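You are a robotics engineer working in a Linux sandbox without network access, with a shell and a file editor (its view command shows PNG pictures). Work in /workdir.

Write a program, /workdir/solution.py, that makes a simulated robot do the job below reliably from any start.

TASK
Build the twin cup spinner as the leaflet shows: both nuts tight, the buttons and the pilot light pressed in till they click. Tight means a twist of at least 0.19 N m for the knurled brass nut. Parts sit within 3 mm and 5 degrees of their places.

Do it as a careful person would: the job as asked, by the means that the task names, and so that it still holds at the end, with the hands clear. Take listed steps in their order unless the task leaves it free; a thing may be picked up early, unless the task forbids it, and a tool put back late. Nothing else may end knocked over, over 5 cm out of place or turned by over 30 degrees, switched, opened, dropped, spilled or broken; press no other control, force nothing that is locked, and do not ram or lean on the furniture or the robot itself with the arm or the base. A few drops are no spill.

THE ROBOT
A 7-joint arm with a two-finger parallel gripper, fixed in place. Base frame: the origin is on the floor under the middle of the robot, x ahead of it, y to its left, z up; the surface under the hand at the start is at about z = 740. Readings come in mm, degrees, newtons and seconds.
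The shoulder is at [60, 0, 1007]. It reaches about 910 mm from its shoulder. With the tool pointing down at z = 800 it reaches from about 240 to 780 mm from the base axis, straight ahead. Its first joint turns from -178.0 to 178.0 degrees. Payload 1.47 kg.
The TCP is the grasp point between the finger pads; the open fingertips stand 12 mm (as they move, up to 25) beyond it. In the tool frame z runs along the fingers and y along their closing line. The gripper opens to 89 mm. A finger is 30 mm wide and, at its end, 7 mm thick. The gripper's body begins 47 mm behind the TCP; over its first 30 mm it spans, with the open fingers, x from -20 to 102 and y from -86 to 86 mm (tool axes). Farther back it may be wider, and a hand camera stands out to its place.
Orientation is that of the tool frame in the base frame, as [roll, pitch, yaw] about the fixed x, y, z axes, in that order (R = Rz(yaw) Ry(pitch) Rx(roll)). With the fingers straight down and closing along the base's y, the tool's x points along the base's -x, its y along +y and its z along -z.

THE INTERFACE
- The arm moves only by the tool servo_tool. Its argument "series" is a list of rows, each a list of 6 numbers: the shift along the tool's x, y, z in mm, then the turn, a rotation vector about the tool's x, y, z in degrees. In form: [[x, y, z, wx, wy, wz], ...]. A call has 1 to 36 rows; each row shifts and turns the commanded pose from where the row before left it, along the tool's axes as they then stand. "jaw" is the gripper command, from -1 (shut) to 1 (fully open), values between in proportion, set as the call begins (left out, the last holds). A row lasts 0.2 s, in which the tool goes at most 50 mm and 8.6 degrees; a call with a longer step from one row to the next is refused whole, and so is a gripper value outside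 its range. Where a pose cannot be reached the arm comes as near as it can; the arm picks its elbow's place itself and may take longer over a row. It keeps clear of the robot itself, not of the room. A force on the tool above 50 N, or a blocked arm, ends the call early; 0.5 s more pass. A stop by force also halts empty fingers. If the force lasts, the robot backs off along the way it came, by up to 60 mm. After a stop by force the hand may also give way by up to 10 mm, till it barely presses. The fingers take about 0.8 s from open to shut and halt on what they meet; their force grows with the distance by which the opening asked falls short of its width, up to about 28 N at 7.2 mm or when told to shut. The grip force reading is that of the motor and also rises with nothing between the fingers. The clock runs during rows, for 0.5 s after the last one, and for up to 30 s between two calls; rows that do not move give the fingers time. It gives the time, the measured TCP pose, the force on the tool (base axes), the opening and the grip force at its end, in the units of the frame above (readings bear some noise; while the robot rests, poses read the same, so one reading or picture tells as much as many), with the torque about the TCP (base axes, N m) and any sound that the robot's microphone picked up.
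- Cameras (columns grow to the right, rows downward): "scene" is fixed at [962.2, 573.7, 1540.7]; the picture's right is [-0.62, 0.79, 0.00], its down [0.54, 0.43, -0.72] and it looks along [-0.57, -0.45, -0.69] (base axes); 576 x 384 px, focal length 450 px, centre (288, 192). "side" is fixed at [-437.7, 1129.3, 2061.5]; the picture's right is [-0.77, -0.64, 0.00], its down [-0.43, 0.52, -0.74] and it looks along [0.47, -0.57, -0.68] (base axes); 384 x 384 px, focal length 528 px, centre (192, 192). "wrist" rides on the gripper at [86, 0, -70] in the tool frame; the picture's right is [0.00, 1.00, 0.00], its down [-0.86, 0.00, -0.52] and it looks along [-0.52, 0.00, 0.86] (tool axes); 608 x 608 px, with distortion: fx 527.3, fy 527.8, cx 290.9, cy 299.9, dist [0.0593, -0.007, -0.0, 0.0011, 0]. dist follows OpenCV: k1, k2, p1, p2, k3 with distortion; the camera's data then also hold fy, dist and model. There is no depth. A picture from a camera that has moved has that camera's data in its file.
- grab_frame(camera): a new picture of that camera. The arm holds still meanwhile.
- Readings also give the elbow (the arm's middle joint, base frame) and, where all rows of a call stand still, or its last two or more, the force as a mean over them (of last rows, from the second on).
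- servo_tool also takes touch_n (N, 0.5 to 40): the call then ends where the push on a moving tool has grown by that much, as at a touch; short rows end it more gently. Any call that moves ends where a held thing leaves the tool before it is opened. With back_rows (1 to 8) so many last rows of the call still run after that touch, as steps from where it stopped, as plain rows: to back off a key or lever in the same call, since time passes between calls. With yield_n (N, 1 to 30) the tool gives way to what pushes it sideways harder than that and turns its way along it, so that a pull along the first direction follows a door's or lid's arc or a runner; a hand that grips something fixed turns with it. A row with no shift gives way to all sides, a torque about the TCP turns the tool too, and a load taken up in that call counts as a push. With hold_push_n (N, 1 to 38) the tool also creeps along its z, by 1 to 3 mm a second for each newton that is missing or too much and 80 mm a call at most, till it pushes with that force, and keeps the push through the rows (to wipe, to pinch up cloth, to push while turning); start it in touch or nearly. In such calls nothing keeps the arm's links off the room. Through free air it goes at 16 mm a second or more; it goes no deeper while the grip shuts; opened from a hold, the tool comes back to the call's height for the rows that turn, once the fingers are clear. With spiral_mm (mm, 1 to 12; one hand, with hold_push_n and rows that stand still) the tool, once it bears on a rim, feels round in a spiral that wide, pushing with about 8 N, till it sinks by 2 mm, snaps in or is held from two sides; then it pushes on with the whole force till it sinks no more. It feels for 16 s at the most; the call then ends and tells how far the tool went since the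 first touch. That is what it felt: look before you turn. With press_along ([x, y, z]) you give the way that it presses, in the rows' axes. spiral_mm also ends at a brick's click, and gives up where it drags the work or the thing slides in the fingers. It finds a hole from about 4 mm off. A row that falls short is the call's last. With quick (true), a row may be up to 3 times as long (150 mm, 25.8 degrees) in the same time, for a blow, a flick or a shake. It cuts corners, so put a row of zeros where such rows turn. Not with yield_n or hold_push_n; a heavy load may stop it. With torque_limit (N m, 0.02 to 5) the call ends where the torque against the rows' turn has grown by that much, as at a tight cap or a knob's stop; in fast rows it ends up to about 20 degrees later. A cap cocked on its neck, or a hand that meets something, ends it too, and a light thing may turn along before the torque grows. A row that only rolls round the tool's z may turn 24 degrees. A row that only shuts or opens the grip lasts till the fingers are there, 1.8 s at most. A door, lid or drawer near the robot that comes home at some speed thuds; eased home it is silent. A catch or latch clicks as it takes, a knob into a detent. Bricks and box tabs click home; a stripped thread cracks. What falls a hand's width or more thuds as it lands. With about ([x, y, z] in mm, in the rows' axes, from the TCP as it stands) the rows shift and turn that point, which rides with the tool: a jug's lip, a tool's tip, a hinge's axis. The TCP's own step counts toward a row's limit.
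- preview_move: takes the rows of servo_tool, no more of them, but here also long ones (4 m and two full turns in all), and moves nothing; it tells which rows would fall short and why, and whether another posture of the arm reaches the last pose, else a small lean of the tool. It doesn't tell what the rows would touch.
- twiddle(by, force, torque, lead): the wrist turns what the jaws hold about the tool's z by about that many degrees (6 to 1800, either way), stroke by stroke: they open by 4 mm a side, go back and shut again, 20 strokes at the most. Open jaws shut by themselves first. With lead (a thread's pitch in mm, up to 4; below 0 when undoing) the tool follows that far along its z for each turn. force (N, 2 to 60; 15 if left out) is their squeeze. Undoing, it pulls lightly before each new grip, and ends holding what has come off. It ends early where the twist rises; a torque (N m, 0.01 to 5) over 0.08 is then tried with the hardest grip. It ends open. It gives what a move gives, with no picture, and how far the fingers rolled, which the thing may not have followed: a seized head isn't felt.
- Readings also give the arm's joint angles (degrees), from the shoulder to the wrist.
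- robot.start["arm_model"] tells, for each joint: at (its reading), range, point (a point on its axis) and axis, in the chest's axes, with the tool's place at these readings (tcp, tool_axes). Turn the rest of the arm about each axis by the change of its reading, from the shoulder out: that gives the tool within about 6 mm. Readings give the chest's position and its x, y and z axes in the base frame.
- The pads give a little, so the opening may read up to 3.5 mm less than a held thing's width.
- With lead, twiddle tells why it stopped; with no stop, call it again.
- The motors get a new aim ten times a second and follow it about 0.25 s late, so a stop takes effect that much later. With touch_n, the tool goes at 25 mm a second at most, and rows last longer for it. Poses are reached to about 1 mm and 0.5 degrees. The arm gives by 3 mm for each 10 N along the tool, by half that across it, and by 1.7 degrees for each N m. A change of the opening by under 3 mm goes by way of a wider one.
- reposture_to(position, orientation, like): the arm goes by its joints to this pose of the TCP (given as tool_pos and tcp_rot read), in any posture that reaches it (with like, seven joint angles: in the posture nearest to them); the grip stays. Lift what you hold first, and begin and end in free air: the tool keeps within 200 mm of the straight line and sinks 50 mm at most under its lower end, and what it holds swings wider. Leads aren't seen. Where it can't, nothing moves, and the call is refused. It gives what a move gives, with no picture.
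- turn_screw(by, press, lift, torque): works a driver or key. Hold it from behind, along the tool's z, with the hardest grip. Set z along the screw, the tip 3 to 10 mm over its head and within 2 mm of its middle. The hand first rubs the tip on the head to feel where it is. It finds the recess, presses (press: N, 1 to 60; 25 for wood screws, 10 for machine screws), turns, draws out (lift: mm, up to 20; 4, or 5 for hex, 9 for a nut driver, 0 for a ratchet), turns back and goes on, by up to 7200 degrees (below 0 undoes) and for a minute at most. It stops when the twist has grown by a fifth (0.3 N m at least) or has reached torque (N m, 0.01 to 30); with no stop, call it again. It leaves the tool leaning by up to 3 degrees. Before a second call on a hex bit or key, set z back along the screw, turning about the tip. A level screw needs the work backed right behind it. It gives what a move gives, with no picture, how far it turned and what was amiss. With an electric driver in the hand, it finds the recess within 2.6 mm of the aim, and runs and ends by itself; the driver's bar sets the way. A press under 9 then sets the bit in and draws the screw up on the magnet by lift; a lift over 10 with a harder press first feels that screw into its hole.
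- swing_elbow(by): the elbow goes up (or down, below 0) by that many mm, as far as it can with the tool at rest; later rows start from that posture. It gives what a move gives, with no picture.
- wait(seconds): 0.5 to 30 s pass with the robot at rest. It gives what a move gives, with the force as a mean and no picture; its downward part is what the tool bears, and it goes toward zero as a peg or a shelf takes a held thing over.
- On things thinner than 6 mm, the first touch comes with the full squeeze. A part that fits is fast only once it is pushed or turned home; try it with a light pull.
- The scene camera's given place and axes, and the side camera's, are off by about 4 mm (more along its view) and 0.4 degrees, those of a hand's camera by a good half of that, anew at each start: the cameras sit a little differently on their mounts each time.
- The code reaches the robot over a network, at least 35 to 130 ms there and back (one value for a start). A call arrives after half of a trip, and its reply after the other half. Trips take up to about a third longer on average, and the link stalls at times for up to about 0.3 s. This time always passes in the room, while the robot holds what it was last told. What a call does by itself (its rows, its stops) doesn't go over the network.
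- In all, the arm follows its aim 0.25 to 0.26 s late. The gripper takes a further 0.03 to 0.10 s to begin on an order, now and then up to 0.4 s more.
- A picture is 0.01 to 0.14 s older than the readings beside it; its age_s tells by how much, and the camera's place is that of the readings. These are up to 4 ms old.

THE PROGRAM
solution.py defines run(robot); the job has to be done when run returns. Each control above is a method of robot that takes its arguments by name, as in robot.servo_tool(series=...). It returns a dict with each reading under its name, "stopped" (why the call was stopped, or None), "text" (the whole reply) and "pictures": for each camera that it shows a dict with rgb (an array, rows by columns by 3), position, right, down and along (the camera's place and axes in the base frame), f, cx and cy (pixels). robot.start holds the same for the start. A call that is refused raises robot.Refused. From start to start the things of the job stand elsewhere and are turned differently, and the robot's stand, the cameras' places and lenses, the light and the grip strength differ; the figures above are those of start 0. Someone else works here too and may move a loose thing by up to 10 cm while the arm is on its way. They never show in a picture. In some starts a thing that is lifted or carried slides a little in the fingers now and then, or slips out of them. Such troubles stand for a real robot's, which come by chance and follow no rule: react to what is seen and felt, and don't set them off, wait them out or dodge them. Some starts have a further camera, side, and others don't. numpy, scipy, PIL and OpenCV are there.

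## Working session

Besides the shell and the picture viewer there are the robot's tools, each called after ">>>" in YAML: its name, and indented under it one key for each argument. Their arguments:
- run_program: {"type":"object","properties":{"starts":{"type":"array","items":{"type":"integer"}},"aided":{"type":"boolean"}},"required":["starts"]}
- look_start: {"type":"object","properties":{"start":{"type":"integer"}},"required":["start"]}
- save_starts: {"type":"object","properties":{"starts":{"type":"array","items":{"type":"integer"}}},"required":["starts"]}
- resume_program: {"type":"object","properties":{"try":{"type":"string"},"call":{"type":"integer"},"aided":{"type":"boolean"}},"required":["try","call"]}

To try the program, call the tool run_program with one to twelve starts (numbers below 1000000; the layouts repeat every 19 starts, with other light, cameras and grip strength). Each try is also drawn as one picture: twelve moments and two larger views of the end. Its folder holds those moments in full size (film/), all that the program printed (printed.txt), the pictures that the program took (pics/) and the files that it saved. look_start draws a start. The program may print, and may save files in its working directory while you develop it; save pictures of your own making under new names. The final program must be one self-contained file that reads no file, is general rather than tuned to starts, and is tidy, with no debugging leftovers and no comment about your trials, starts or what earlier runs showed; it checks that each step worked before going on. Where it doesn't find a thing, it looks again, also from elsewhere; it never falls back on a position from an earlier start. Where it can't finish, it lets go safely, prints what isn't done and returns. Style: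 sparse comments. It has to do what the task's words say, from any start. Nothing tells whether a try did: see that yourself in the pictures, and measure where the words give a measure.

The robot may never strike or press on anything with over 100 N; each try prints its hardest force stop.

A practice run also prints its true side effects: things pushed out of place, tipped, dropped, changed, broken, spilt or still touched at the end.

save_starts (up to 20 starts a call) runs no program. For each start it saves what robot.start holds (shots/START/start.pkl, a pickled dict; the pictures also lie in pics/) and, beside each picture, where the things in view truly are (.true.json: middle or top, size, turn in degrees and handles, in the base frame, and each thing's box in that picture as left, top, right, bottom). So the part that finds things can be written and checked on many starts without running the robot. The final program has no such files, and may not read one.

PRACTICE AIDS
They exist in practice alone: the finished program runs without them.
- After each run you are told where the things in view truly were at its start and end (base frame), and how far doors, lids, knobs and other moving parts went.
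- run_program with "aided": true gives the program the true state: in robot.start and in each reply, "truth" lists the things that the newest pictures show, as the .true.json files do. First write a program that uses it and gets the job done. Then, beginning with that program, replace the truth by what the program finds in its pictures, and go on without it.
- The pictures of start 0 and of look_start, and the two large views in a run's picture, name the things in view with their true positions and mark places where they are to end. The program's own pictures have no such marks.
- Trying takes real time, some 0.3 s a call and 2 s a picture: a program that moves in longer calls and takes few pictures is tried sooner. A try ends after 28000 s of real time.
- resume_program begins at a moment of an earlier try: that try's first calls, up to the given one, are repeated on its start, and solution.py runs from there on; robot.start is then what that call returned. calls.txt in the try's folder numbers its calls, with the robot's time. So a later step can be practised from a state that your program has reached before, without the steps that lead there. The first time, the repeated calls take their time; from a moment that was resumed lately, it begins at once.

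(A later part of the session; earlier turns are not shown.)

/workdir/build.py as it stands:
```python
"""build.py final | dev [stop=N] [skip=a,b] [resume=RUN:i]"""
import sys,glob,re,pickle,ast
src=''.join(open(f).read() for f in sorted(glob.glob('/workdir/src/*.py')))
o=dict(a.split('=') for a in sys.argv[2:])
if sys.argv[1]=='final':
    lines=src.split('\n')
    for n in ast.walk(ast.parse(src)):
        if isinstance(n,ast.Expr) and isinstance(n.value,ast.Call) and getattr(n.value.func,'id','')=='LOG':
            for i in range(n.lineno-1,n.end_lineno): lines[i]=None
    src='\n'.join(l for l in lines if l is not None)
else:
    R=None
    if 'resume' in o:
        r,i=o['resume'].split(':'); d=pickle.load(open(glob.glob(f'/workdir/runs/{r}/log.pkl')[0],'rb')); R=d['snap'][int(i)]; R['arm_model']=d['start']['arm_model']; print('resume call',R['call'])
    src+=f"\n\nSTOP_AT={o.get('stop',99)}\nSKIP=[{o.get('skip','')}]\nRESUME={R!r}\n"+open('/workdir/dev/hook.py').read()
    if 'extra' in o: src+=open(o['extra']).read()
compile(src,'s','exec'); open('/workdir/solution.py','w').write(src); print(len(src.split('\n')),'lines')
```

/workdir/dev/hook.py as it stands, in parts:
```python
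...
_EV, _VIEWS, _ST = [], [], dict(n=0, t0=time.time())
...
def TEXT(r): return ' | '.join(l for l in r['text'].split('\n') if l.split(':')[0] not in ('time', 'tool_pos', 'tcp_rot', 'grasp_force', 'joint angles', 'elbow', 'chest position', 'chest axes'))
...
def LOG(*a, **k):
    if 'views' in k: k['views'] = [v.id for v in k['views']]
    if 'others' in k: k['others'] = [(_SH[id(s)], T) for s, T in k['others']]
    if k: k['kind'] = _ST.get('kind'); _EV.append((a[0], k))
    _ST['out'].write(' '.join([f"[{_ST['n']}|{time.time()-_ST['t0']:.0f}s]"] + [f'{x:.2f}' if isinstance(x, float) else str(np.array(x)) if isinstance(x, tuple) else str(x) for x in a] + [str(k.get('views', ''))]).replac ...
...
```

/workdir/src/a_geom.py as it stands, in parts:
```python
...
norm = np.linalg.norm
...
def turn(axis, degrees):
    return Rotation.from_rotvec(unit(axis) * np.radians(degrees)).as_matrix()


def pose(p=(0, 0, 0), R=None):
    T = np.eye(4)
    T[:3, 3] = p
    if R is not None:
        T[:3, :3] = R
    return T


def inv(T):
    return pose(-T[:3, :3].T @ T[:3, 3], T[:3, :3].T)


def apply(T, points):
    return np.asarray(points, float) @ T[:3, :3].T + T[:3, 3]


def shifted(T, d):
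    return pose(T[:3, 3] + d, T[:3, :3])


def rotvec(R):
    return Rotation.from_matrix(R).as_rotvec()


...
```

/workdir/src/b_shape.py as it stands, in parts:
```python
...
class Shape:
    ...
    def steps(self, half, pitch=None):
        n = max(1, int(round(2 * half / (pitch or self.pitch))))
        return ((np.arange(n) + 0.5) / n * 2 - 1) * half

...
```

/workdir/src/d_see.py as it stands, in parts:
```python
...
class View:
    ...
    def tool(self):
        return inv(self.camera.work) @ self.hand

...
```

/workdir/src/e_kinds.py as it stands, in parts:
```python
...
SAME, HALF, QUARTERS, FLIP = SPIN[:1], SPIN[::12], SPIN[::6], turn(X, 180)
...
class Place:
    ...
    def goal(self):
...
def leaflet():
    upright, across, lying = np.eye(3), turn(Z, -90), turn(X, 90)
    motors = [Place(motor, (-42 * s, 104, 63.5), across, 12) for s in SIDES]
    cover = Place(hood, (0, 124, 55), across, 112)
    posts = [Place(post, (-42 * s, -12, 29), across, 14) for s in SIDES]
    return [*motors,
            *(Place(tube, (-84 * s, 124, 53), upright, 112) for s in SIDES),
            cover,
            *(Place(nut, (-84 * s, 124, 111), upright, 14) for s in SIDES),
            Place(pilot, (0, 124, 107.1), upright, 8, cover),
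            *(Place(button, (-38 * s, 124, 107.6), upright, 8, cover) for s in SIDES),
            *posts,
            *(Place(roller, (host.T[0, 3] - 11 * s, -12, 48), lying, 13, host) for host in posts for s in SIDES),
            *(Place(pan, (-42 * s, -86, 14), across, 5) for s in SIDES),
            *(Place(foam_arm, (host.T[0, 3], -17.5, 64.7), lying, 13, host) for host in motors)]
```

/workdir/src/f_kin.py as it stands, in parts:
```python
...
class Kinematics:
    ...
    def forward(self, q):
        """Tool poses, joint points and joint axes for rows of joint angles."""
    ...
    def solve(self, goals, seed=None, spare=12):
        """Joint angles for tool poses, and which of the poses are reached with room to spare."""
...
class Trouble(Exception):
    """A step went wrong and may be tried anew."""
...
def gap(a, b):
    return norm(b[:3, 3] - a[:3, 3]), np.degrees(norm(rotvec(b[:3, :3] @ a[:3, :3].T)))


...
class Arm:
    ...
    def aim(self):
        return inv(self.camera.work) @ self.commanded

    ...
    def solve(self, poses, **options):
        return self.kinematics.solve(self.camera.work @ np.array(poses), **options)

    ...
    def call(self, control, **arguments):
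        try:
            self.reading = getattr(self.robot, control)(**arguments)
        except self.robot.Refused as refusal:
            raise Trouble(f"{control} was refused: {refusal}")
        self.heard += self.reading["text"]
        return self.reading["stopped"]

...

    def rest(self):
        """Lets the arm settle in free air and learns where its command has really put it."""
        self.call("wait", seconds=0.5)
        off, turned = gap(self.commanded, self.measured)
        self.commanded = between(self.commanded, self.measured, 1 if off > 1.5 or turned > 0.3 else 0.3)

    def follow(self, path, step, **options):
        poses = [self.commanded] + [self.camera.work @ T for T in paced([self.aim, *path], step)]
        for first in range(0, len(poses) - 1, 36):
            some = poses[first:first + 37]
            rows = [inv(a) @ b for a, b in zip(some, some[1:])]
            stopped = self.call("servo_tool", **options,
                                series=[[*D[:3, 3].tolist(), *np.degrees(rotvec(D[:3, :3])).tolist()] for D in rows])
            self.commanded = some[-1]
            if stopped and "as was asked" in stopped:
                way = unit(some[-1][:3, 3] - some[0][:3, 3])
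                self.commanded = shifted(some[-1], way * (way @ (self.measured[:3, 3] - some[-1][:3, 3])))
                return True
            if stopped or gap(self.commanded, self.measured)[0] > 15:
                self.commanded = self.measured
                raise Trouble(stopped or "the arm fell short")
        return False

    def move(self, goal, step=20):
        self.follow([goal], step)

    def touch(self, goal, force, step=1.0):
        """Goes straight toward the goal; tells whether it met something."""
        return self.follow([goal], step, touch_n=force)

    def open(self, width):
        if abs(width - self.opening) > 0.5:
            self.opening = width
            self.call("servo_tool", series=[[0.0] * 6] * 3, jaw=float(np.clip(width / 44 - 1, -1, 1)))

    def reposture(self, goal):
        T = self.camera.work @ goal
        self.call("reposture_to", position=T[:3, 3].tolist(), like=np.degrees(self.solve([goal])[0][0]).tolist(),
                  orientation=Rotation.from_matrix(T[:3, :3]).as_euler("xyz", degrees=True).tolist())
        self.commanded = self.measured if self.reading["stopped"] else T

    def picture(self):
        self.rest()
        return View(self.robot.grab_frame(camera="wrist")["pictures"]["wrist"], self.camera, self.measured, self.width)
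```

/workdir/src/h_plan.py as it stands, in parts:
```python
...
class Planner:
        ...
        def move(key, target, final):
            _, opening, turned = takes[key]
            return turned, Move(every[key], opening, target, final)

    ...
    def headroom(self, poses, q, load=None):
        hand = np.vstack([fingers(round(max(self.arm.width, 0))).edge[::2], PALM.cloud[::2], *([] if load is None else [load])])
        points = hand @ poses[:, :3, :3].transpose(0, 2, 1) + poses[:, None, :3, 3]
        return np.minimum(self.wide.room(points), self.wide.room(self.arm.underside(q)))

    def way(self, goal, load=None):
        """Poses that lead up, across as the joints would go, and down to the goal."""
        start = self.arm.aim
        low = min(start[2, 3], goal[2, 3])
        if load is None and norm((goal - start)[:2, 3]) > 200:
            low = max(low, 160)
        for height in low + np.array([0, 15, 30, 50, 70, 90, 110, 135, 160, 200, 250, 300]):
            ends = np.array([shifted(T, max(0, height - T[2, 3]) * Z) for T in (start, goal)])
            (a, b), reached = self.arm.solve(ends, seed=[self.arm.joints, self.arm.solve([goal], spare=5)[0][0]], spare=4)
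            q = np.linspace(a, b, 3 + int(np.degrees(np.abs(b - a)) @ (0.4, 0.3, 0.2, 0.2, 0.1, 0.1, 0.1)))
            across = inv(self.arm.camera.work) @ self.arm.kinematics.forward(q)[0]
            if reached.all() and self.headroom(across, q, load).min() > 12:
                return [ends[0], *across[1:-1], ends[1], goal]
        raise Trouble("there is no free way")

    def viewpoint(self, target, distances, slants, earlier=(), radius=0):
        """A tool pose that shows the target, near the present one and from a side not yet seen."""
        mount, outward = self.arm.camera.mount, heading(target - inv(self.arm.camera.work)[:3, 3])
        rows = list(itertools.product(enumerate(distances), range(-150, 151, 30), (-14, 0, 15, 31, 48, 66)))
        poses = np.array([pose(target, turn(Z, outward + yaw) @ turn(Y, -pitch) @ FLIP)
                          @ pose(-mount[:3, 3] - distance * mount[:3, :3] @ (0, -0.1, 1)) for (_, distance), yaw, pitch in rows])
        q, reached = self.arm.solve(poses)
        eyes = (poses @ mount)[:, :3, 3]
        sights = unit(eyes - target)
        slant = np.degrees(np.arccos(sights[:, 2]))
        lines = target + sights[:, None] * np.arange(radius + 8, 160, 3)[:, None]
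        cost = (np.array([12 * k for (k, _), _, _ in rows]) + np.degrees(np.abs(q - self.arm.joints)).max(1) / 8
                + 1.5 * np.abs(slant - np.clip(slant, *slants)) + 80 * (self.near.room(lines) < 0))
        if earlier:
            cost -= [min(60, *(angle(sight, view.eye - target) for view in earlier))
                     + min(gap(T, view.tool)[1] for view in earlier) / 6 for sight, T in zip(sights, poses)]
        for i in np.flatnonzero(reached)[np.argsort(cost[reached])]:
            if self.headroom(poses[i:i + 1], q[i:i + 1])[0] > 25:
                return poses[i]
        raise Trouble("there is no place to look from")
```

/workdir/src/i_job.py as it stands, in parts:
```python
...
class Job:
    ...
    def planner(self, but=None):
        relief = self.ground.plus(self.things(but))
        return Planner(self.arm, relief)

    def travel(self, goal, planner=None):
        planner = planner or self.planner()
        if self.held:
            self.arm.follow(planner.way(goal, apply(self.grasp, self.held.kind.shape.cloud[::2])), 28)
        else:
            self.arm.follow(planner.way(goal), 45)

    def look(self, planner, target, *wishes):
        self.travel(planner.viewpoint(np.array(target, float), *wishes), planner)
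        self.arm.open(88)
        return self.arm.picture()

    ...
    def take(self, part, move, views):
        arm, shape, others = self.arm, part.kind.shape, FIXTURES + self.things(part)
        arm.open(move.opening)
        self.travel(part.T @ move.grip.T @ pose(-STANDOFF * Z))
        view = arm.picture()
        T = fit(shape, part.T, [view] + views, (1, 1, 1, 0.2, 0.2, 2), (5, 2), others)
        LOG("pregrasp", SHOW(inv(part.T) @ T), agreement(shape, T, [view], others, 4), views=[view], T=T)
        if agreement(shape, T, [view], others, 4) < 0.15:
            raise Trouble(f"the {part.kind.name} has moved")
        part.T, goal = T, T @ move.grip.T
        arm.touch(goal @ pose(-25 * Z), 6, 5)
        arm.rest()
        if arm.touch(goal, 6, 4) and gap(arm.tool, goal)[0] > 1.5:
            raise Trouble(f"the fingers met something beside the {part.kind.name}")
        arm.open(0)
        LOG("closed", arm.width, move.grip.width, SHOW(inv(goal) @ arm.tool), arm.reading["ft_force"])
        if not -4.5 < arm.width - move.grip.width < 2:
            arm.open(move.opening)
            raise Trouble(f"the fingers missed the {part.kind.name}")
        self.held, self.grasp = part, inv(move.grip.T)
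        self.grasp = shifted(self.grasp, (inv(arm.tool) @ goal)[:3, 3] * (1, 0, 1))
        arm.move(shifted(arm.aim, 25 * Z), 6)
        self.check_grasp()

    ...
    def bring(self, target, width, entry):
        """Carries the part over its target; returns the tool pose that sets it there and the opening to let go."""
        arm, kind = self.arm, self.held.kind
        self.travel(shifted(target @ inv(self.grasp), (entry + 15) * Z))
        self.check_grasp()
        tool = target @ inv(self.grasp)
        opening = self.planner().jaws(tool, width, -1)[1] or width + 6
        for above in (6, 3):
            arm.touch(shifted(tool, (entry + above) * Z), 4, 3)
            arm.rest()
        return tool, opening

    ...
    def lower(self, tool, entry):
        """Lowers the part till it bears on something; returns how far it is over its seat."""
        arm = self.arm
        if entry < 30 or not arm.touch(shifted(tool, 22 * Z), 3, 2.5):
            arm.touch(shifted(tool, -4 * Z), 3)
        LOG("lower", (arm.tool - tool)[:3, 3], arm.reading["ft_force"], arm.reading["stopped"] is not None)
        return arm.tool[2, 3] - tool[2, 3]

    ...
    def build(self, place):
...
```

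>>> run_program:
  starts: [9]

```text
start 9: the program ran to its end; ended at 227 s after 124 calls; force stops 0; side effects: none; picture: runs/008_start9/film.png
truly, at the start (base frame, mm): motor hood middle [235.0, 614.0, 801.0], turned -45.0 degrees; gear motor middle [-54.0, 692.0, 766.0], turned 172.0 degrees; spacer tube middle [57.0, 665.0, 799.0], turned -45.0 degrees; roller post middle [255.0, 354.0, 775.0], turned -45.0 degrees; roller middle [481.0, 276.0, 766.0], turned -120.0 degrees; roller middle [523.0, 233.0, 766.0], turned -120.0 degrees; drip pan middle [411.0, 176.0, 760.0], turned -126.0 degrees; orange foam arm middle [651.0, 318.0, 782.0], turned 135.0 degrees; gear motor middle [250.0, 749.0, 778.0], turned -19.0 degrees; spacer tube middle [99.0, 622.0, 799.0], turned -45.0 degrees; roller post middle [304.0, 304.0, 775.0], turned -45.0 degrees; roller middle [566.0, 191.0, 766.0], turned -120.0 degrees; roller middle [608.0, 148.0, 766.0], turned -120.0 degrees; drip pan middle [523.0, 113.0, 760.0], turned -45.0 degrees; orange foam arm middle [594.0, 262.0, 782.0], turned 135.0 degrees; knurled brass nut middle [-3.0, 560.0, 759.0], turned 6.0 degrees
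truly, at the end (base frame, mm): motor hood middle [235.0, 614.0, 801.0], turned -45.0 degrees; gear motor middle [277.0, 497.0, 814.0], turned -45.0 degrees; spacer tube middle [57.0, 665.0, 799.0], turned -45.0 degrees; roller post middle [255.0, 354.0, 775.0], turned -45.0 degrees; roller middle [481.0, 276.0, 766.0], turned -119.0 degrees; roller middle [523.0, 233.0, 766.0], turned -119.0 degrees; drip pan middle [411.0, 176.0, 760.0], turned -126.0 degrees; orange foam arm middle [651.0, 318.0, 782.0], turned 135.0 degrees; gear motor middle [337.0, 557.0, 814.0], turned -45.0 degrees; spacer tube middle [99.0, 622.0, 799.0], turned -45.0 degrees; roller post middle [304.0, 304.0, 775.0], turned -45.0 degrees; roller middle [566.0, 191.0, 766.0], turned -119.0 degrees; roller middle [608.0, 148.0, 766.0], turned -119.0 degrees; drip pan middle [523.0, 113.0, 760.0], turned -45.0 degrees; orange foam arm middle [594.0, 262.0, 782.0], turned 135.0 degrees; knurled brass nut middle [-3.0, 560.0, 759.0], turned 6.0 degrees
^^^^^^^^^^^^^^^^^^^^^^^^^^^^^^^^^^^^^^^^^^^^^^^^^^^^
  File "solution.py", line 1241, in travel
    self.arm.follow(planner.way(goal), 45)
                    ~~~~~~~~~~~^^^^^^
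  File "solution.py", line 1185, in way
    raise Trouble("there is no free way")
<run_path>.Trouble: there is no free way
```

```bash
cd /workdir && cut -c1-220 runs/008_start9/log.txt; wc -l src/*
```

```text
[4|7s] plate 0 0.87 1.00 
[64|75s] spot hood [((0.56), [10.0, 218.0, 48.0])] 
[64|76s] spot foam arm [((0.71), [16.0, -286.0, 30.0]), ((0.68), [96.0, -285.0, 31.0])] 
[64|77s] spot drip pan [((0.67), [-139.0, -341.0, 7.0]), ((0.66), [-174.0, -217.0, 6.0])] 
[64|91s] spot roller [((0.47), [-54.0, -255.0, 15.0]), ((0.47), [-54.0, -375.0, 14.0]), ((0.46), [-54.0, -196.0, 14.0]), ((0.37), [-55.0, -315.0, 17.0]), ((0.2), [-197.0, 349.0, 18.0])] 
[64|94s] spot spacer tube [((0.77), [-81.0, 380.0, 47.0]), ((0.75), [-81.0, 320.0, 47.0]), ((0.69), [45.0, 217.0, 143.0])] 
[64|96s] spot roller post [((0.65), [-159.0, -51.0, 23.0]), ((0.58), [-160.0, 19.0, 23.0]), ((0.33), [-232.0, 287.0, 10.0])] 
[64|98s] spot button [((0.73), [95.0, 407.0, 10.0]), ((0.71), [-214.0, 162.0, -2.0])] 
[64|98s] spot pilot light [((0.72), [-131.0, 128.0, 10.0])] 
[64|101s] spot motor [((0.49), [116.0, 303.0, 27.0]), ((0.49), [-140.0, 478.0, 14.0])] 
[64|102s] spot nut [((0.53), [-133.0, 271.0, 7.0]), ((0.51), [-197.0, 348.0, 7.0])] 
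[64|103s] ==== place 0 motor robot time 89.40 [100.1, 18.5, 3.2, 82.7, -28.0, 94.1, 120.2] 
[70|120s] inspect motor 2 [117.1 302.1  24.3  -0.    0.  -63.6] 0.47 0.40 [21, 22]
[70|121s] plan True [  90.3  304.4   63.8 -180.   -15.    26.4] [ 19.1 118.  102.9 180.  -15.    0. ] 20 26.00 
[74|127s] pregrasp [-0.  -0.2  0.1  0.   0.2  0.3] 0.47 [23]
[78|132s] closed 20.00 20 [ 0.8 -0.6 -0.4  0.2  0.2 -0.3] [-0.7, -0.2, 0.4] 
[81|136s] inhand [-0.2 -0.2  0.  -0.1 -0.6  0.7] [-0.86  0.03  0.12] 0.60 [1.3, 0.5, -2.0] [-0.02, 0.01, -0.02] [24]
[84|141s] inhand [-0.1 -0.1 -0.1 -0.2  0.3  0.1] [ 0.09  0.03 -0.18] 0.71 [-0.4, 0.7, -0.9] [-0.02, 0.06, 0.0] [25]
[89|149s] lower [-0.15  0.52  7.59] [-1.3, 0.0, -0.3] True 
[90|153s]   !! servo_tool ft_force: [-0.2, -0.5, -0.5] | mean force: [-0.86, -1.07, 1.82] | ft_torque: [0.02, 0.0, 0.03] | width: 20.0 | joints allow a turn about the tool's z of: [190.0, -240.0] | the tool went since th
[90|153s] spiral [-0.71  0.37 -2.81] ft_force: [-0.2, -0.5, -0.5] | mean force: [-0.86, -1.07, 1.82] | ft_torque: [0.02, 0.0, 0.03] | width: 20.0 | joints allow a turn about the tool's z of: [190.0, -240.0] | the tool we
[94|158s] placed motor [-0.23  0.61 -0.5 ] [0.82 1.91] 0.58 [26]
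[94|158s] ==== place 1 motor robot time 169.60 [42.9, 19.9, 26.4, 109.4, -22.3, 40.0, 36.9] 
[101|169s] inspect motor 2 [-140.1  477.7   14.2   -0.    -0.   126.9] 0.44 0.22 [27, 28]
[101|169s] plan True [-146.1  455.7   57.3 -180.    -0.    36.9] [ -24.   118.   106.6 -180.     0.  -180. ] 20 38.00 
[105|176s] pregrasp [-0.  -0.1 -0.2 -0.  -0.  -0. ] 0.59 [29]
[109|181s] closed 20.00 20 [ 1.1 -0.4  0.1 -0.1  0.1  0. ] [-0.8, -0.5, -0.5] 
[112|185s] inhand [-1.1  0.4  1.1  0.1  0.  -0.3] [-1.16  0.29  1.04] 0.60 [-0.1, 0.1, -1.2] [0.01, -0.04, 0.02] [30]
[115|193s] inhand [ 0.   0.1  0.3  0.   0.2 -0.2] [0.1  0.   0.24] 0.68 [0.6, 0.1, -1.6] [0.03, -0.03, -0.01] [31]
[120|204s] lower [ 0.48  0.85 -2.55] [0.4, -0.3, 0.3] True 
[124|209s] placed motor [-0.76  1.14 -0.61] [1.5  2.44] 0.67 [32]
[124|209s] ==== place 2 spacer tube robot time 226.40 [16.6, 36.8, 63.1, 98.7, -35.4, 66.7, -134.9] 
[124|209s] Traceback (most recent call last):
  File "solution.py", line 1519, in run
    try: _run(_Proxy(robot))
         ~~~~^^^^^^^^^^^^^^^
  File "solution.py", line 1460, in run
    Job(robot).run()
    ~~~~~~~~~~~~~~^^
  File "solution.py", line 1456, in run
    self.build(place)
    ~~~~~~~~~~^^^^^^^
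  File "solution.py", line 1502, in _b
    return _build(self, place)
  File "solution.py", line 1443, in build
    views = self.inspect(part)
  File "solution.py", line 1331, in inspect
    views = [self.look(planner, target, distances + 30, (10, 24), (), kind.shape.radius)]
             ~~~~~~~~~^^^^^^^^^^^^^^^^^^^^^^^^^^^^^^^^^^^^^^^^^^^^^^^^^^^^^^^^^^^^^^^^^^
  File "solution.py", line 1244, in look
    self.travel(planner.viewpoint(np.array(target, float), *wishes), planner)
    ~~~~~~~~~~~^^^^^^^^^^^^^^^^^^^^^^^^^^^^^^^^^^^^^^^^^^^^^^^^^^^^^^^^^^^^^^
  File "solution.py", line 1241, in travel
    self.arm.follow(planner.way(goal), 45)
                    ~~~~~~~~~~~^^^^^^
  File "solution.py", line 1185, in way
    raise Trouble("there is no free way")
<run_path>.Trouble: there is no free way
 
   87 src/a_geom.py
  144 src/b_shape.py
   76 src/c_parts.py
  228 src/d_see.py
  140 src/e_kinds.py
  183 src/f_kin.py
  184 src/g_bench.py
  166 src/h_plan.py
  252 src/i_job.py
 1460 total
```

```bash
cd /workdir && cat > dev/x1.py <<'E'

def _run(robot):
    job=Job(robot); _ST['job']=job; arm=job.arm
    arm.camera.work=pose((490,50,752)); arm.move(shifted(arm.aim,40*Z))
    arm.reposture(pose((-38, 0, 370), turn(Y, -31) @ FLIP))
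    def err(): return np.r_[(arm.tool-arm.aim)[:3,3],np.degrees(rotvec(arm.tool[:3,:3]@arm.aim[:3,:3].T))]
    for p,yaw in(((84,124,230),0),((-84,124,230),90),((42,-12,130),-120),((-100,400,200),30)):
        G=pose(p,turn(Z,yaw)@FLIP); job.travel(G); LOG('arr',err(),arm.reading['joint angles']); arm.call('wait',seconds=.5); LOG('w',err())
        arm.call('swing_elbow',by=300); LOG('swing',err(),arm.reading['joint angles'],TEXT(arm.reading)[-90:])
        E=[]
        for k in range(16):
            G=shifted(G,-1.5*Z); arm.move(G,3); E.append(err())
        E=np.array(E)
        for j in range(3): LOG(E[:,j].round(1))
        LOG(E.mean(0),E.std(0))
        E=[]
        for k in range(12):
            G=shifted(G,(.2 if k<6 else -.2)*Y); arm.move(G,3); E.append((arm.tool[:3,3]-p))
        LOG('side',np.array(E)[:,1].round(1),np.array(E)[:,0].round(1))
E
python3 build.py dev extra=dev/x1.py
```

```text
1543 lines
```

>>> run_program:
  starts: [0]

```text
start 0: the program ran to its end; ended at 128 s after 126 calls; force stops 0; side effects: none; picture: runs/009_start0/film.png
truly, at the start (base frame, mm): motor hood middle [547.0, 498.0, 798.0], turned -21.0 degrees; gear motor middle [338.0, 518.0, 766.0], turned -179.0 degrees; spacer tube middle [410.0, 430.0, 799.0], turned -90.0 degrees; roller post middle [330.0, 70.0, 775.0], turned -90.0 degrees; roller middle [435.0, -145.0, 766.0], turned -154.0 degrees; roller middle [435.0, -205.0, 766.0], turned -154.0 degrees; drip pan middle [301.0, -182.0, 760.0], turned -1.0 degrees; orange foam arm middle [585.0, -235.0, 782.0], turned 90.0 degrees; gear motor middle [305.0, 435.0, 778.0], turned -66.0 degrees; spacer tube middle [410.0, 370.0, 799.0], turned -90.0 degrees; roller post middle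 [330.0, 0.0, 775.0], turned -90.0 degrees; roller middle [435.0, -265.0, 766.0], turned -154.0 degrees; roller middle [435.0, -325.0, 766.0], turned -154.0 degrees; drip pan middle [326.0, -346.0, 760.0], turned -54.0 degrees; orange foam arm middle [505.0, -235.0, 782.0], turned 90.0 degrees; knurled brass nut middle [647.0, 306.0, 747.0], turned 119.0 degrees
truly, at the end (base frame, mm): motor hood middle [547.0, 498.0, 798.0], turned -21.0 degrees; gear motor middle [338.0, 518.0, 766.0], turned -179.0 degrees; spacer tube middle [410.0, 430.0, 799.0], turned -90.0 degrees; roller post middle [330.0, 70.0, 775.0], turned -90.0 degrees; roller middle [435.0, -145.0, 766.0], turned -154.0 degrees; roller middle [435.0, -205.0, 766.0], turned -154.0 degrees; drip pan middle [301.0, -182.0, 760.0], turned -1.0 degrees; orange foam arm middle [585.0, -235.0, 782.0], turned 90.0 degrees; gear motor middle [305.0, 435.0, 778.0], turned -66.0 degrees; spacer tube middle [410.0, 370.0, 799.0], turned -90.0 degrees; roller post middle [330.0, 0.0, 775.0], turned -90.0 degrees; roller middle [435.0, -265.0, 766.0], turned -154.0 degrees; roller middle [435.0, -325.0, 766.0], turned -154.0 degrees; drip pan middle [326.0, -346.0, 760.0], turned -54.0 degrees; orange foam arm middle [505.0, -235.0, 782.0], turned 90.0 degrees; knurled brass nut middle [647.0, 306.0, 747.0], turned 119.0 degrees
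```

```bash
cd /workdir && cut -c1-250 runs/009_start0/log.txt; grep -h '!!' runs/008_start9/log.txt | cut -c190-
```

```text
[3|5s] arr [0.7 1.  0.6 0.2 0.  0.2] [14.8, 13.6, 4.4, 97.5, -0.9, 68.9, 19.2] 
[4|6s] w [ 0.3  0.2  0.   0.2 -0.1  0.2] 
[5|6s] swing [ 0.3  0.2  0.   0.2 -0.1  0.2] [14.7, 13.4, 4.4, 97.7, -0.9, 68.7, 19.1] e: [0.04, 0.02, 0.0] | width: 88.7 | out of reach, approached as far as the arm can: row 1 
[21|14s] [ 0.6  0.1  0.   0.   0.   0.   0.1  0.5  0.1 -0.2 -0.3 -0.3 -0.2 -0.1  0.2  0. ] 
[21|14s] [ 0.4  0.1  0.1  0.1 -0.2  0.1  0.2 -0.8  0.2  0.   0.  -0.3  0.1  0.1  0.2  0.1] 
[21|14s] [-0.7 -0.3  0.5 -0.5 -0.2  0.4 -0.3  0.1 -0.3 -0.4 -0.1 -0.9 -0.5 -0.1  0.1 -0.2] 
[21|14s] [ 0.03  0.02 -0.21  0.2  -0.09  0.2 ] [0.24 0.26 0.36 0.   0.02 0.  ] 
[33|19s] side [0.1 0.1 0.1 0.1 0.1 1.  0.8 0.8 0.  0.1 0.1 0.1] [ 0.   0.   0.   0.   0.  -0.6 -0.5 -0.5 -0.1 -0.1 -0.1 -0.1] 
[34|20s] arr [-0.1  0.   0.3 -0.1 -0.3  0.1] [19.0, -16.6, 7.2, 131.4, 2.0, 64.9, -65.1] 
[35|21s] w [ 0.1  0.   0.2 -0.2 -0.2  0.2] 
[36|21s] swing [ 0.1 -0.1  0.2 -0.2 -0.2  0.2] [19.0, -16.5, 7.2, 131.3, 2.0, 65.0, -65.2] : [0.01, 0.05, 0.02] | width: 88.7 | out of reach, approached as far as the arm can: row 1 
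[52|29s] [ 0.6  0.3 -0.5 -0.4  0.1  0.1  0.   0.2 -0.6 -0.7  0.   0.   0.1  0.   0.   0. ] 
[52|29s] [ 0.2  0.1  0.5  0.6 -0.7 -0.2 -0.2 -0.3  0.6  0.6 -0.3 -0.1 -0.4 -0.5 -0.3 -0.4] 
[52|29s] [-0.4 -0.  -0.7 -0.4  0.1 -0.5 -0.1 -0.5 -0.1  0.2 -0.2 -0.2  0.4 -0.3  0.1 -0.5] 
[52|29s] [-0.05 -0.05 -0.19 -0.2  -0.2   0.14] [0.33 0.42 0.29 0.   0.   0.05] 
[64|33s] side [-0.4  0.6  0.5  0.9  0.9  0.9  0.9  1.   0.9  0.9 -0.6 -0.5] [ 0.1 -0.6 -0.5  0.1  0.1  0.1  0.1  0.1  0.1  0.1  0.   0. ] 
[65|36s] arr [ 0.2  -0.4   0.1  -0.05 -0.09 -0.  ] [1.8, 6.7, 2.9, 123.7, -0.5, 49.5, 125.0] 
[66|37s] w [ 0.1  -0.3   0.1   0.09 -0.05 -0.1 ] 
[67|37s] swing [ 0.2  -0.2   0.2   0.09 -0.05 -0.1 ] [1.8, 6.7, 2.9, 123.7, -0.4, 49.6, 124.9]  [0.01, 0.01, -0.01] | width: 88.7 | out of reach, approached as far as the arm can: row 1 
[83|48s] [ 0.3 -0.7 -0.1  0.1 -0.1  0.1 -0.8  0.1 -0.3 -0.1 -0.3 -0.3 -0.1 -0.4  0.   0.1] 
[83|48s] [-0.1 -0.9 -0.6 -0.8 -0.6 -0.5  0.3 -0.5 -0.4 -0.4 -0.4 -0.3 -0.6 -0.4 -0.4 -0.2] 
[83|48s] [ 0.3 -0.1 -0.  -0.3 -0.3  0.7  0.1  0.1  0.4 -0.1  0.2 -0.6 -0.4 -0.  -0.8 -0.3] 
[83|48s] [-0.16 -0.42 -0.07  0.08 -0.05 -0.1 ] [0.29 0.27 0.37 0.02 0.01 0.  ] 
[95|54s] side [-0.2 -0.2  0.5  0.4  0.4  1.   0.9 -0.5 -0.3 -0.3 -0.3 -0.3] [ 0.1  0.2 -0.5 -0.4 -0.4  0.4  0.4  0.   0.1  0.1  0.1  0.1] 
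[96|57s] arr [-0.1  -0.2  -0.2  -0.05  0.09  0.1 ] [23.7, 20.9, 35.3, 96.7, -12.9, 66.7, 32.2] 
[97|58s] w [ 0.2  -0.4   0.   -0.05  0.09  0.  ] 
[98|58s] swing [ 0.2  -0.3   0.   -0.05  0.09  0.  ] [23.6, 20.8, 35.3, 96.7, -12.8, 66.7, 32.3]  [0.01, 0.01, -0.02] | width: 88.7 | out of reach, approached as far as the arm can: row 1 
[114|68s] [ 0.1  0.1  0.  -0.2 -0.1  0.1  0.1  0.1 -0.1 -0.1 -0.2 -0.3  0.3  0.2  0.3  0.5] 
[114|68s] [-0.2 -0.1 -0.1 -0.2 -0.4 -0.2 -0.1 -0.3 -0.3 -0.2 -0.1 -0.2 -1.2 -1.3 -1.  -0.7] 
[114|68s] [ 0.4 -0.1  0.3 -0.2  0.3 -0.9 -0.2 -0.2  0.5 -0.3  0.3  0.7 -0.1  0.6  0.8  0.3] 
[114|68s] [ 0.05 -0.41  0.14 -0.05  0.09  0.  ] [0.21 0.39 0.43 0.   0.   0.  ] 
[126|73s] side [-0.1 -0.1  0.5  0.6  0.6  1.3  1.2  0.6  0.7  0.6 -0.2 -0.2] [-0.3 -0.3  0.6  0.6  0.6 -0.1  0.  -0.3 -0.3 -0.3  0.3  0.3] 
240.0] | the tool went since the first touch: [-0.2, -0.1, -10.5] | stopped in row 10: it sank and bears again, or is held from two sides; the commanded pose is now the measured one 
```

```bash
cd /workdir && cat > dev/ed.py <<'E'
def sub(f,*pairs):
    p='/workdir/src/'+f; s=open(p).read()
    for a,b in zip(pairs[::2],pairs[1::2]):
        assert s.count(a)==1,(s.count(a),a); s=s.replace(a,b)
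    open(p,'w').write(s)
def swap(f,a,b,new):
    """replace from marker a up to (not including) marker b"""
    p='/workdir/src/'+f; s=open(p).read(); i=s.index(a); j=s.index(b,i+1) if b else len(s)
    open(p,'w').write(s[:i]+new+s[j:])
E
python3 - <<'E'
exec(open('/workdir/dev/ed.py').read())
swap('h_plan.py','    def way(','    def viewpoint(','''    def way(self, goal, load=None):
        """Poses over the start and the goal, and some between, that the joints can go through freely."""
        start = self.arm.aim
        low = min(start[2, 3], goal[2, 3])
        if load is None and norm((goal - start)[:2, 3]) > 200:
            low = max(low, 160)
        for height in low + np.array([0, 15, 30, 50, 70, 90, 110, 135, 160, 200, 250, 300]):
            ends = np.array([shifted(T, max(0, height - T[2, 3]) * Z) for T in (start, goal)])
            (a, b), reached = self.arm.solve(ends, seed=[self.arm.joints, self.arm.solve([goal], spare=5)[0][0]], spare=3)
            legs = 1 + int(np.degrees(abs(b[0] - a[0])) / 55)
            q = np.linspace(a, b, 1 + 24 * legs)
            across = inv(self.arm.camera.work) @ self.arm.kinematics.forward(q)[0]
            if reached.all() and self.headroom(across, q, load).min() > 12:
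                return [ends[0], *across[24:-1:24], ends[1]]
        raise Trouble("there is no free way")

''')
swap('i_job.py','    def travel(','    def look(','''    def travel(self, goal, planner=None):
        load = apply(self.grasp, self.held.kind.shape.cloud[::2]) if self.held else None
        first, *rest = (planner or self.planner()).way(goal, load)
        self.arm.move(first, 35)
        for T in rest:
            self.arm.reposture(T)
        self.arm.move(goal, 30)

''')
sub('f_kin.py','''        self.follow([goal], step)

''','''        if max(gap(self.aim, goal)) > 0.01:
            self.follow([goal], step)

    def home_in(self, goal, point):
        """Nudges the hand till a point that rides with it stands over its goal; the joints move in small steps."""
        for k in range(8):
            miss = (apply(goal, point) - apply(self.tool, point)) * (1, 1, 0)
            if norm(miss) < 0.25 + 0.03 * k:
                break
            ahead = (apply(self.aim, point) - apply(goal, point)) * (1, 1, 0)
            lean = pose(point, turn(turn(Z, 137 * k) @ X, 0.12 * min(k, 1))) @ pose(-point)
            self.move(shifted(goal @ lean, 0.6 * (ahead + miss)))

''')
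swap('f_kin.py','    def rest(','    def follow(','')
sub('f_kin.py','''        self.rest()
''','''        self.call("wait", seconds=0.5)
''','''        self.commanded = self.measured if self.reading["stopped"] else T
''','''        self.commanded = T
        if self.reading["stopped"]:
            self.commanded = self.measured
            raise Trouble(self.reading["stopped"])
''')
sub('i_job.py','''        arm.touch(goal @ pose(-25 * Z), 6, 5)
        arm.rest()
        if arm.touch(goal, 6, 4)''','''        if arm.touch(goal, 6, 5)''',
'''        for above in (6, 3):
            arm.touch(shifted(tool, (entry + above) * Z), 4, 3)
            arm.rest()
''','''        arm.touch(shifted(tool, (entry + 3) * Z), 5, 4)
        arm.home_in(shifted(tool, (entry + 3) * Z), self.grasp[:3, 3])
''','''        if entry < 30 or not arm.touch(shifted(tool, 22 * Z), 3, 2.5):
            arm.touch(shifted(tool, -4 * Z), 3)''','''        if entry < 30 or not arm.touch(shifted(tool, 22 * Z), 5, 2.5):
            arm.touch(shifted(tool, -5 * Z), 6)''',
'''            self.build(place)
''','''            try:
                self.build(place)
            except Trouble as trouble:
                LOG("TROUBLE", trouble)
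                if self.held:
                    raise
                self.arm.move(shifted(self.arm.aim, 40 * Z))
''')
sub('e_kinds.py','104, 63.5), across, 12','104, 62), across, 13')
E
python3 build.py dev
```

```text
1537 lines
```

>>> run_program:
  starts: [9,0,12]

```text
start 9: the program ran to its end; ended at 1392 s after 716 calls; force stops 0; side effects: twin pan0 is still touched; picture: runs/010_start9/film.png
truly, at the start (base frame, mm): motor hood middle [235.0, 614.0, 801.0], turned -45.0 degrees; gear motor middle [-54.0, 692.0, 766.0], turned 172.0 degrees; spacer tube middle [57.0, 665.0, 799.0], turned -45.0 degrees; roller post middle [255.0, 354.0, 775.0], turned -45.0 degrees; roller middle [481.0, 276.0, 766.0], turned -120.0 degrees; roller middle [523.0, 233.0, 766.0], turned -120.0 degrees; drip pan middle [411.0, 176.0, 760.0], turned -126.0 degrees; orange foam arm middle [651.0, 318.0, 782.0], turned 135.0 degrees; gear motor middle [250.0, 749.0, 778.0], turned -19.0 degrees; spacer tube middle [99.0, 622.0, 799.0], turned -45.0 degrees; roller post middle [304.0, 304.0, 775.0], turned -45.0 degrees; roller middle [566.0, 191.0, 766.0], turned -120.0 degrees; roller middle [608.0, 148.0, 766.0], turned -120.0 degrees; drip pan middle [523.0, 113.0, 760.0], turned -45.0 degrees; orange foam arm middle [594.0, 262.0, 782.0], turned 135.0 degrees; knurled brass nut middle [-3.0, 560.0, 759.0], turned 6.0 degrees
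truly, at the end (base frame, mm): motor hood middle [295.0, 542.0, 807.0], turned -45.0 degrees; gear motor middle [-53.0, 781.0, 766.0], turned 172.0 degrees; spacer tube middle [235.0, 482.0, 805.0], turned -67.0 degrees; roller post middle [421.0, 474.0, 781.0], turned -45.0 degrees; roller middle [429.0, 482.0, 799.0], turned 138.0 degrees; drip pan middle [109.0, 621.0, 782.0], turned -135.0 degrees; orange foam arm middle [651.0, 318.0, 782.0], turned 135.0 degrees; gear motor middle [337.0, 557.0, 814.0], turned -45.0 degrees; spacer tube middle [354.0, 600.0, 805.0], turned -69.0 degrees; roller post middle [361.0, 415.0, 781.0], turned -45.0 degrees; drip pan middle [523.0, 113.0, 760.0], turned -45.0 degrees; orange foam arm middle [594.0, 262.0, 782.0], turned 135.0 degrees; knurled brass nut middle [235.0, 481.0, 863.0], turned 180.0 degrees; push button middle [268.0, 515.0, 859.0], turned -40.0 degrees; knurled brass nut middle [354.0, 600.0, 863.0], turned -114.0 degrees; push button middle [322.0, 568.0, 859.0], turned -146.0 degrees
+ miss)))
    ~~~~~~~~~^^^^^^^^^^^^^^^^^^^^^^^^^^^^^^^^^^^^^^^^^^^^
  File "solution.py", line 832, in move
    self.follow([goal], step)
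    ~~~~~~~~~~~^^^^^^^^^^^^^^
  File "solution.py", line 827, in follow
    raise Trouble(stopped or "the arm fell short")
<run_path>.Trouble: the arm fell short

start 0: the program ran to its end; ended at 983 s after 445 calls; force stops 0; side effects: none; picture: runs/010_start0/film.png
truly, at the start (base frame, mm): motor hood middle [547.0, 498.0, 798.0], turned -21.0 degrees; gear motor middle [338.0, 518.0, 766.0], turned -179.0 degrees; spacer tube middle [410.0, 430.0, 799.0], turned -90.0 degrees; roller post middle [330.0, 70.0, 775.0], turned -90.0 degrees; roller middle [435.0, -145.0, 766.0], turned -154.0 degrees; roller middle [435.0, -205.0, 766.0], turned -154.0 degrees; drip pan middle [301.0, -182.0, 760.0], turned -1.0 degrees; orange foam arm middle [585.0, -235.0, 782.0], turned 90.0 degrees; gear motor middle [305.0, 435.0, 778.0], turned -66.0 degrees; spacer tube middle [410.0, 370.0, 799.0], turned -90.0 degrees; roller post middle [330.0, 0.0, 775.0], turned -90.0 degrees; roller middle [435.0, -265.0, 766.0], turned -154.0 degrees; roller middle [435.0, -325.0, 766.0], turned -154.0 degrees; drip pan middle [326.0, -346.0, 760.0], turned -54.0 degrees; orange foam arm middle [505.0, -235.0, 782.0], turned 90.0 degrees; knurled brass nut middle [647.0, 306.0, 747.0], turned 119.0 degrees
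truly, at the end (base frame, mm): motor hood middle [490.0, 174.0, 807.0], turned -91.0 degrees; gear motor middle [449.0, 156.0, 814.0], turned -89.0 degrees; spacer tube middle [407.0, 174.0, 805.0], turned -144.0 degrees; roller post middle [448.0, 38.0, 781.0], turned -90.0 degrees; roller middle [435.0, -145.0, 766.0], turned -173.0 degrees; roller middle [435.0, -205.0, 766.0], turned -173.0 degrees; drip pan middle [301.0, -182.0, 760.0], turned -1.0 degrees; orange foam arm middle [585.0, -235.0, 782.0], turned 90.0 degrees; gear motor middle [533.0, 156.0, 814.0], turned -89.0 degrees; spacer tube middle [575.0, 174.0, 805.0], turned -117.0 degrees; roller post middle [330.0, 0.0, 775.0], turned -90.0 degrees; roller middle [435.0, -265.0, 766.0], turned -173.0 degrees; roller middle [435.0, -325.0, 766.0], turned -173.0 degrees; drip pan middle [326.0, -346.0, 760.0], turned -54.0 degrees; orange foam arm middle [505.0, -235.0, 782.0], turned 90.0 degrees; knurled brass nut middle [574.0, 174.0, 863.0], turned 154.0 degrees
ace.goal, fitting, place.entry + 45, least=0.3)
                              ^^^^^^^^^^
  File "solution.py", line 652, in goal
    host = self.host.kind.nearest(self.host.part.T, self.host.T)
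                                  ^^^^^^^^^^^^^^^^
AttributeError: 'NoneType' object has no attribute 'T'

start 12: the program ran to its end; ended at 242 s after 135 calls; force stops 0; side effects: none; picture: runs/010_start12/film.png
truly, at the start (base frame, mm): motor hood middle [368.0, 565.0, 801.0], turned 137.0 degrees; gear motor middle [177.0, 542.0, 778.0], turned 142.0 degrees; spacer tube middle [198.0, 594.0, 799.0], turned -45.0 degrees; roller post middle [396.0, 283.0, 775.0], turned -45.0 degrees; roller middle [622.0, 205.0, 766.0], turned -116.0 degrees; roller middle [665.0, 163.0, 766.0], turned -116.0 degrees; drip pan middle [550.0, 115.0, 760.0], turned -36.0 degrees; orange foam arm middle [792.0, 247.0, 782.0], turned 135.0 degrees; gear motor middle [141.0, 643.0, 766.0], turned -141.0 degrees; spacer tube middle [240.0, 552.0, 799.0], turned -45.0 degrees; roller post middle [445.0, 233.0, 775.0], turned -45.0 degrees; roller middle [707.0, 120.0, 766.0], turned -116.0 degrees; roller middle [750.0, 78.0, 766.0], turned -116.0 degrees; drip pan middle [684.0, -10.0, 760.0], turned 138.0 degrees; orange foam arm middle [735.0, 191.0, 782.0], turned 135.0 degrees; knurled brass nut middle [417.0, 724.0, 747.0], turned 171.0 degrees
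truly, at the end (base frame, mm): motor hood middle [368.0, 565.0, 801.0], turned 138.0 degrees; gear motor middle [478.0, 486.0, 814.0], turned -44.0 degrees; spacer tube middle [198.0, 594.0, 799.0], turned -45.0 degrees; roller post middle [396.0, 283.0, 775.0], turned -45.0 degrees; roller middle [622.0, 205.0, 766.0], turned -124.0 degrees; roller middle [665.0, 163.0, 766.0], turned -124.0 degrees; drip pan middle [550.0, 115.0, 760.0], turned -36.0 degrees; orange foam arm middle [792.0, 247.0, 782.0], turned 135.0 degrees; gear motor middle [127.0, 628.0, 762.0], turned -133.0 degrees; spacer tube middle [240.0, 552.0, 799.0], turned -45.0 degrees; roller post middle [445.0, 233.0, 775.0], turned -45.0 degrees; roller middle [707.0, 120.0, 766.0], turned -124.0 degrees; roller middle [750.0, 78.0, 766.0], turned -124.0 degrees; drip pan middle [684.0, -10.0, 760.0], turned 138.0 degrees; orange foam arm middle [735.0, 191.0, 782.0], turned 135.0 degrees; knurled brass nut middle [417.0, 724.0, 747.0], turned 171.0 degrees
le "solution.py", line 832, in move
    self.follow([goal], step)
    ~~~~~~~~~~~^^^^^^^^^^^^^^
  File "solution.py", line 827, in follow
    raise Trouble(stopped or "the arm fell short")
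<run_path>.Trouble: stopped in row 7: the held thing left the tool; the commanded pose is now the measured one
```

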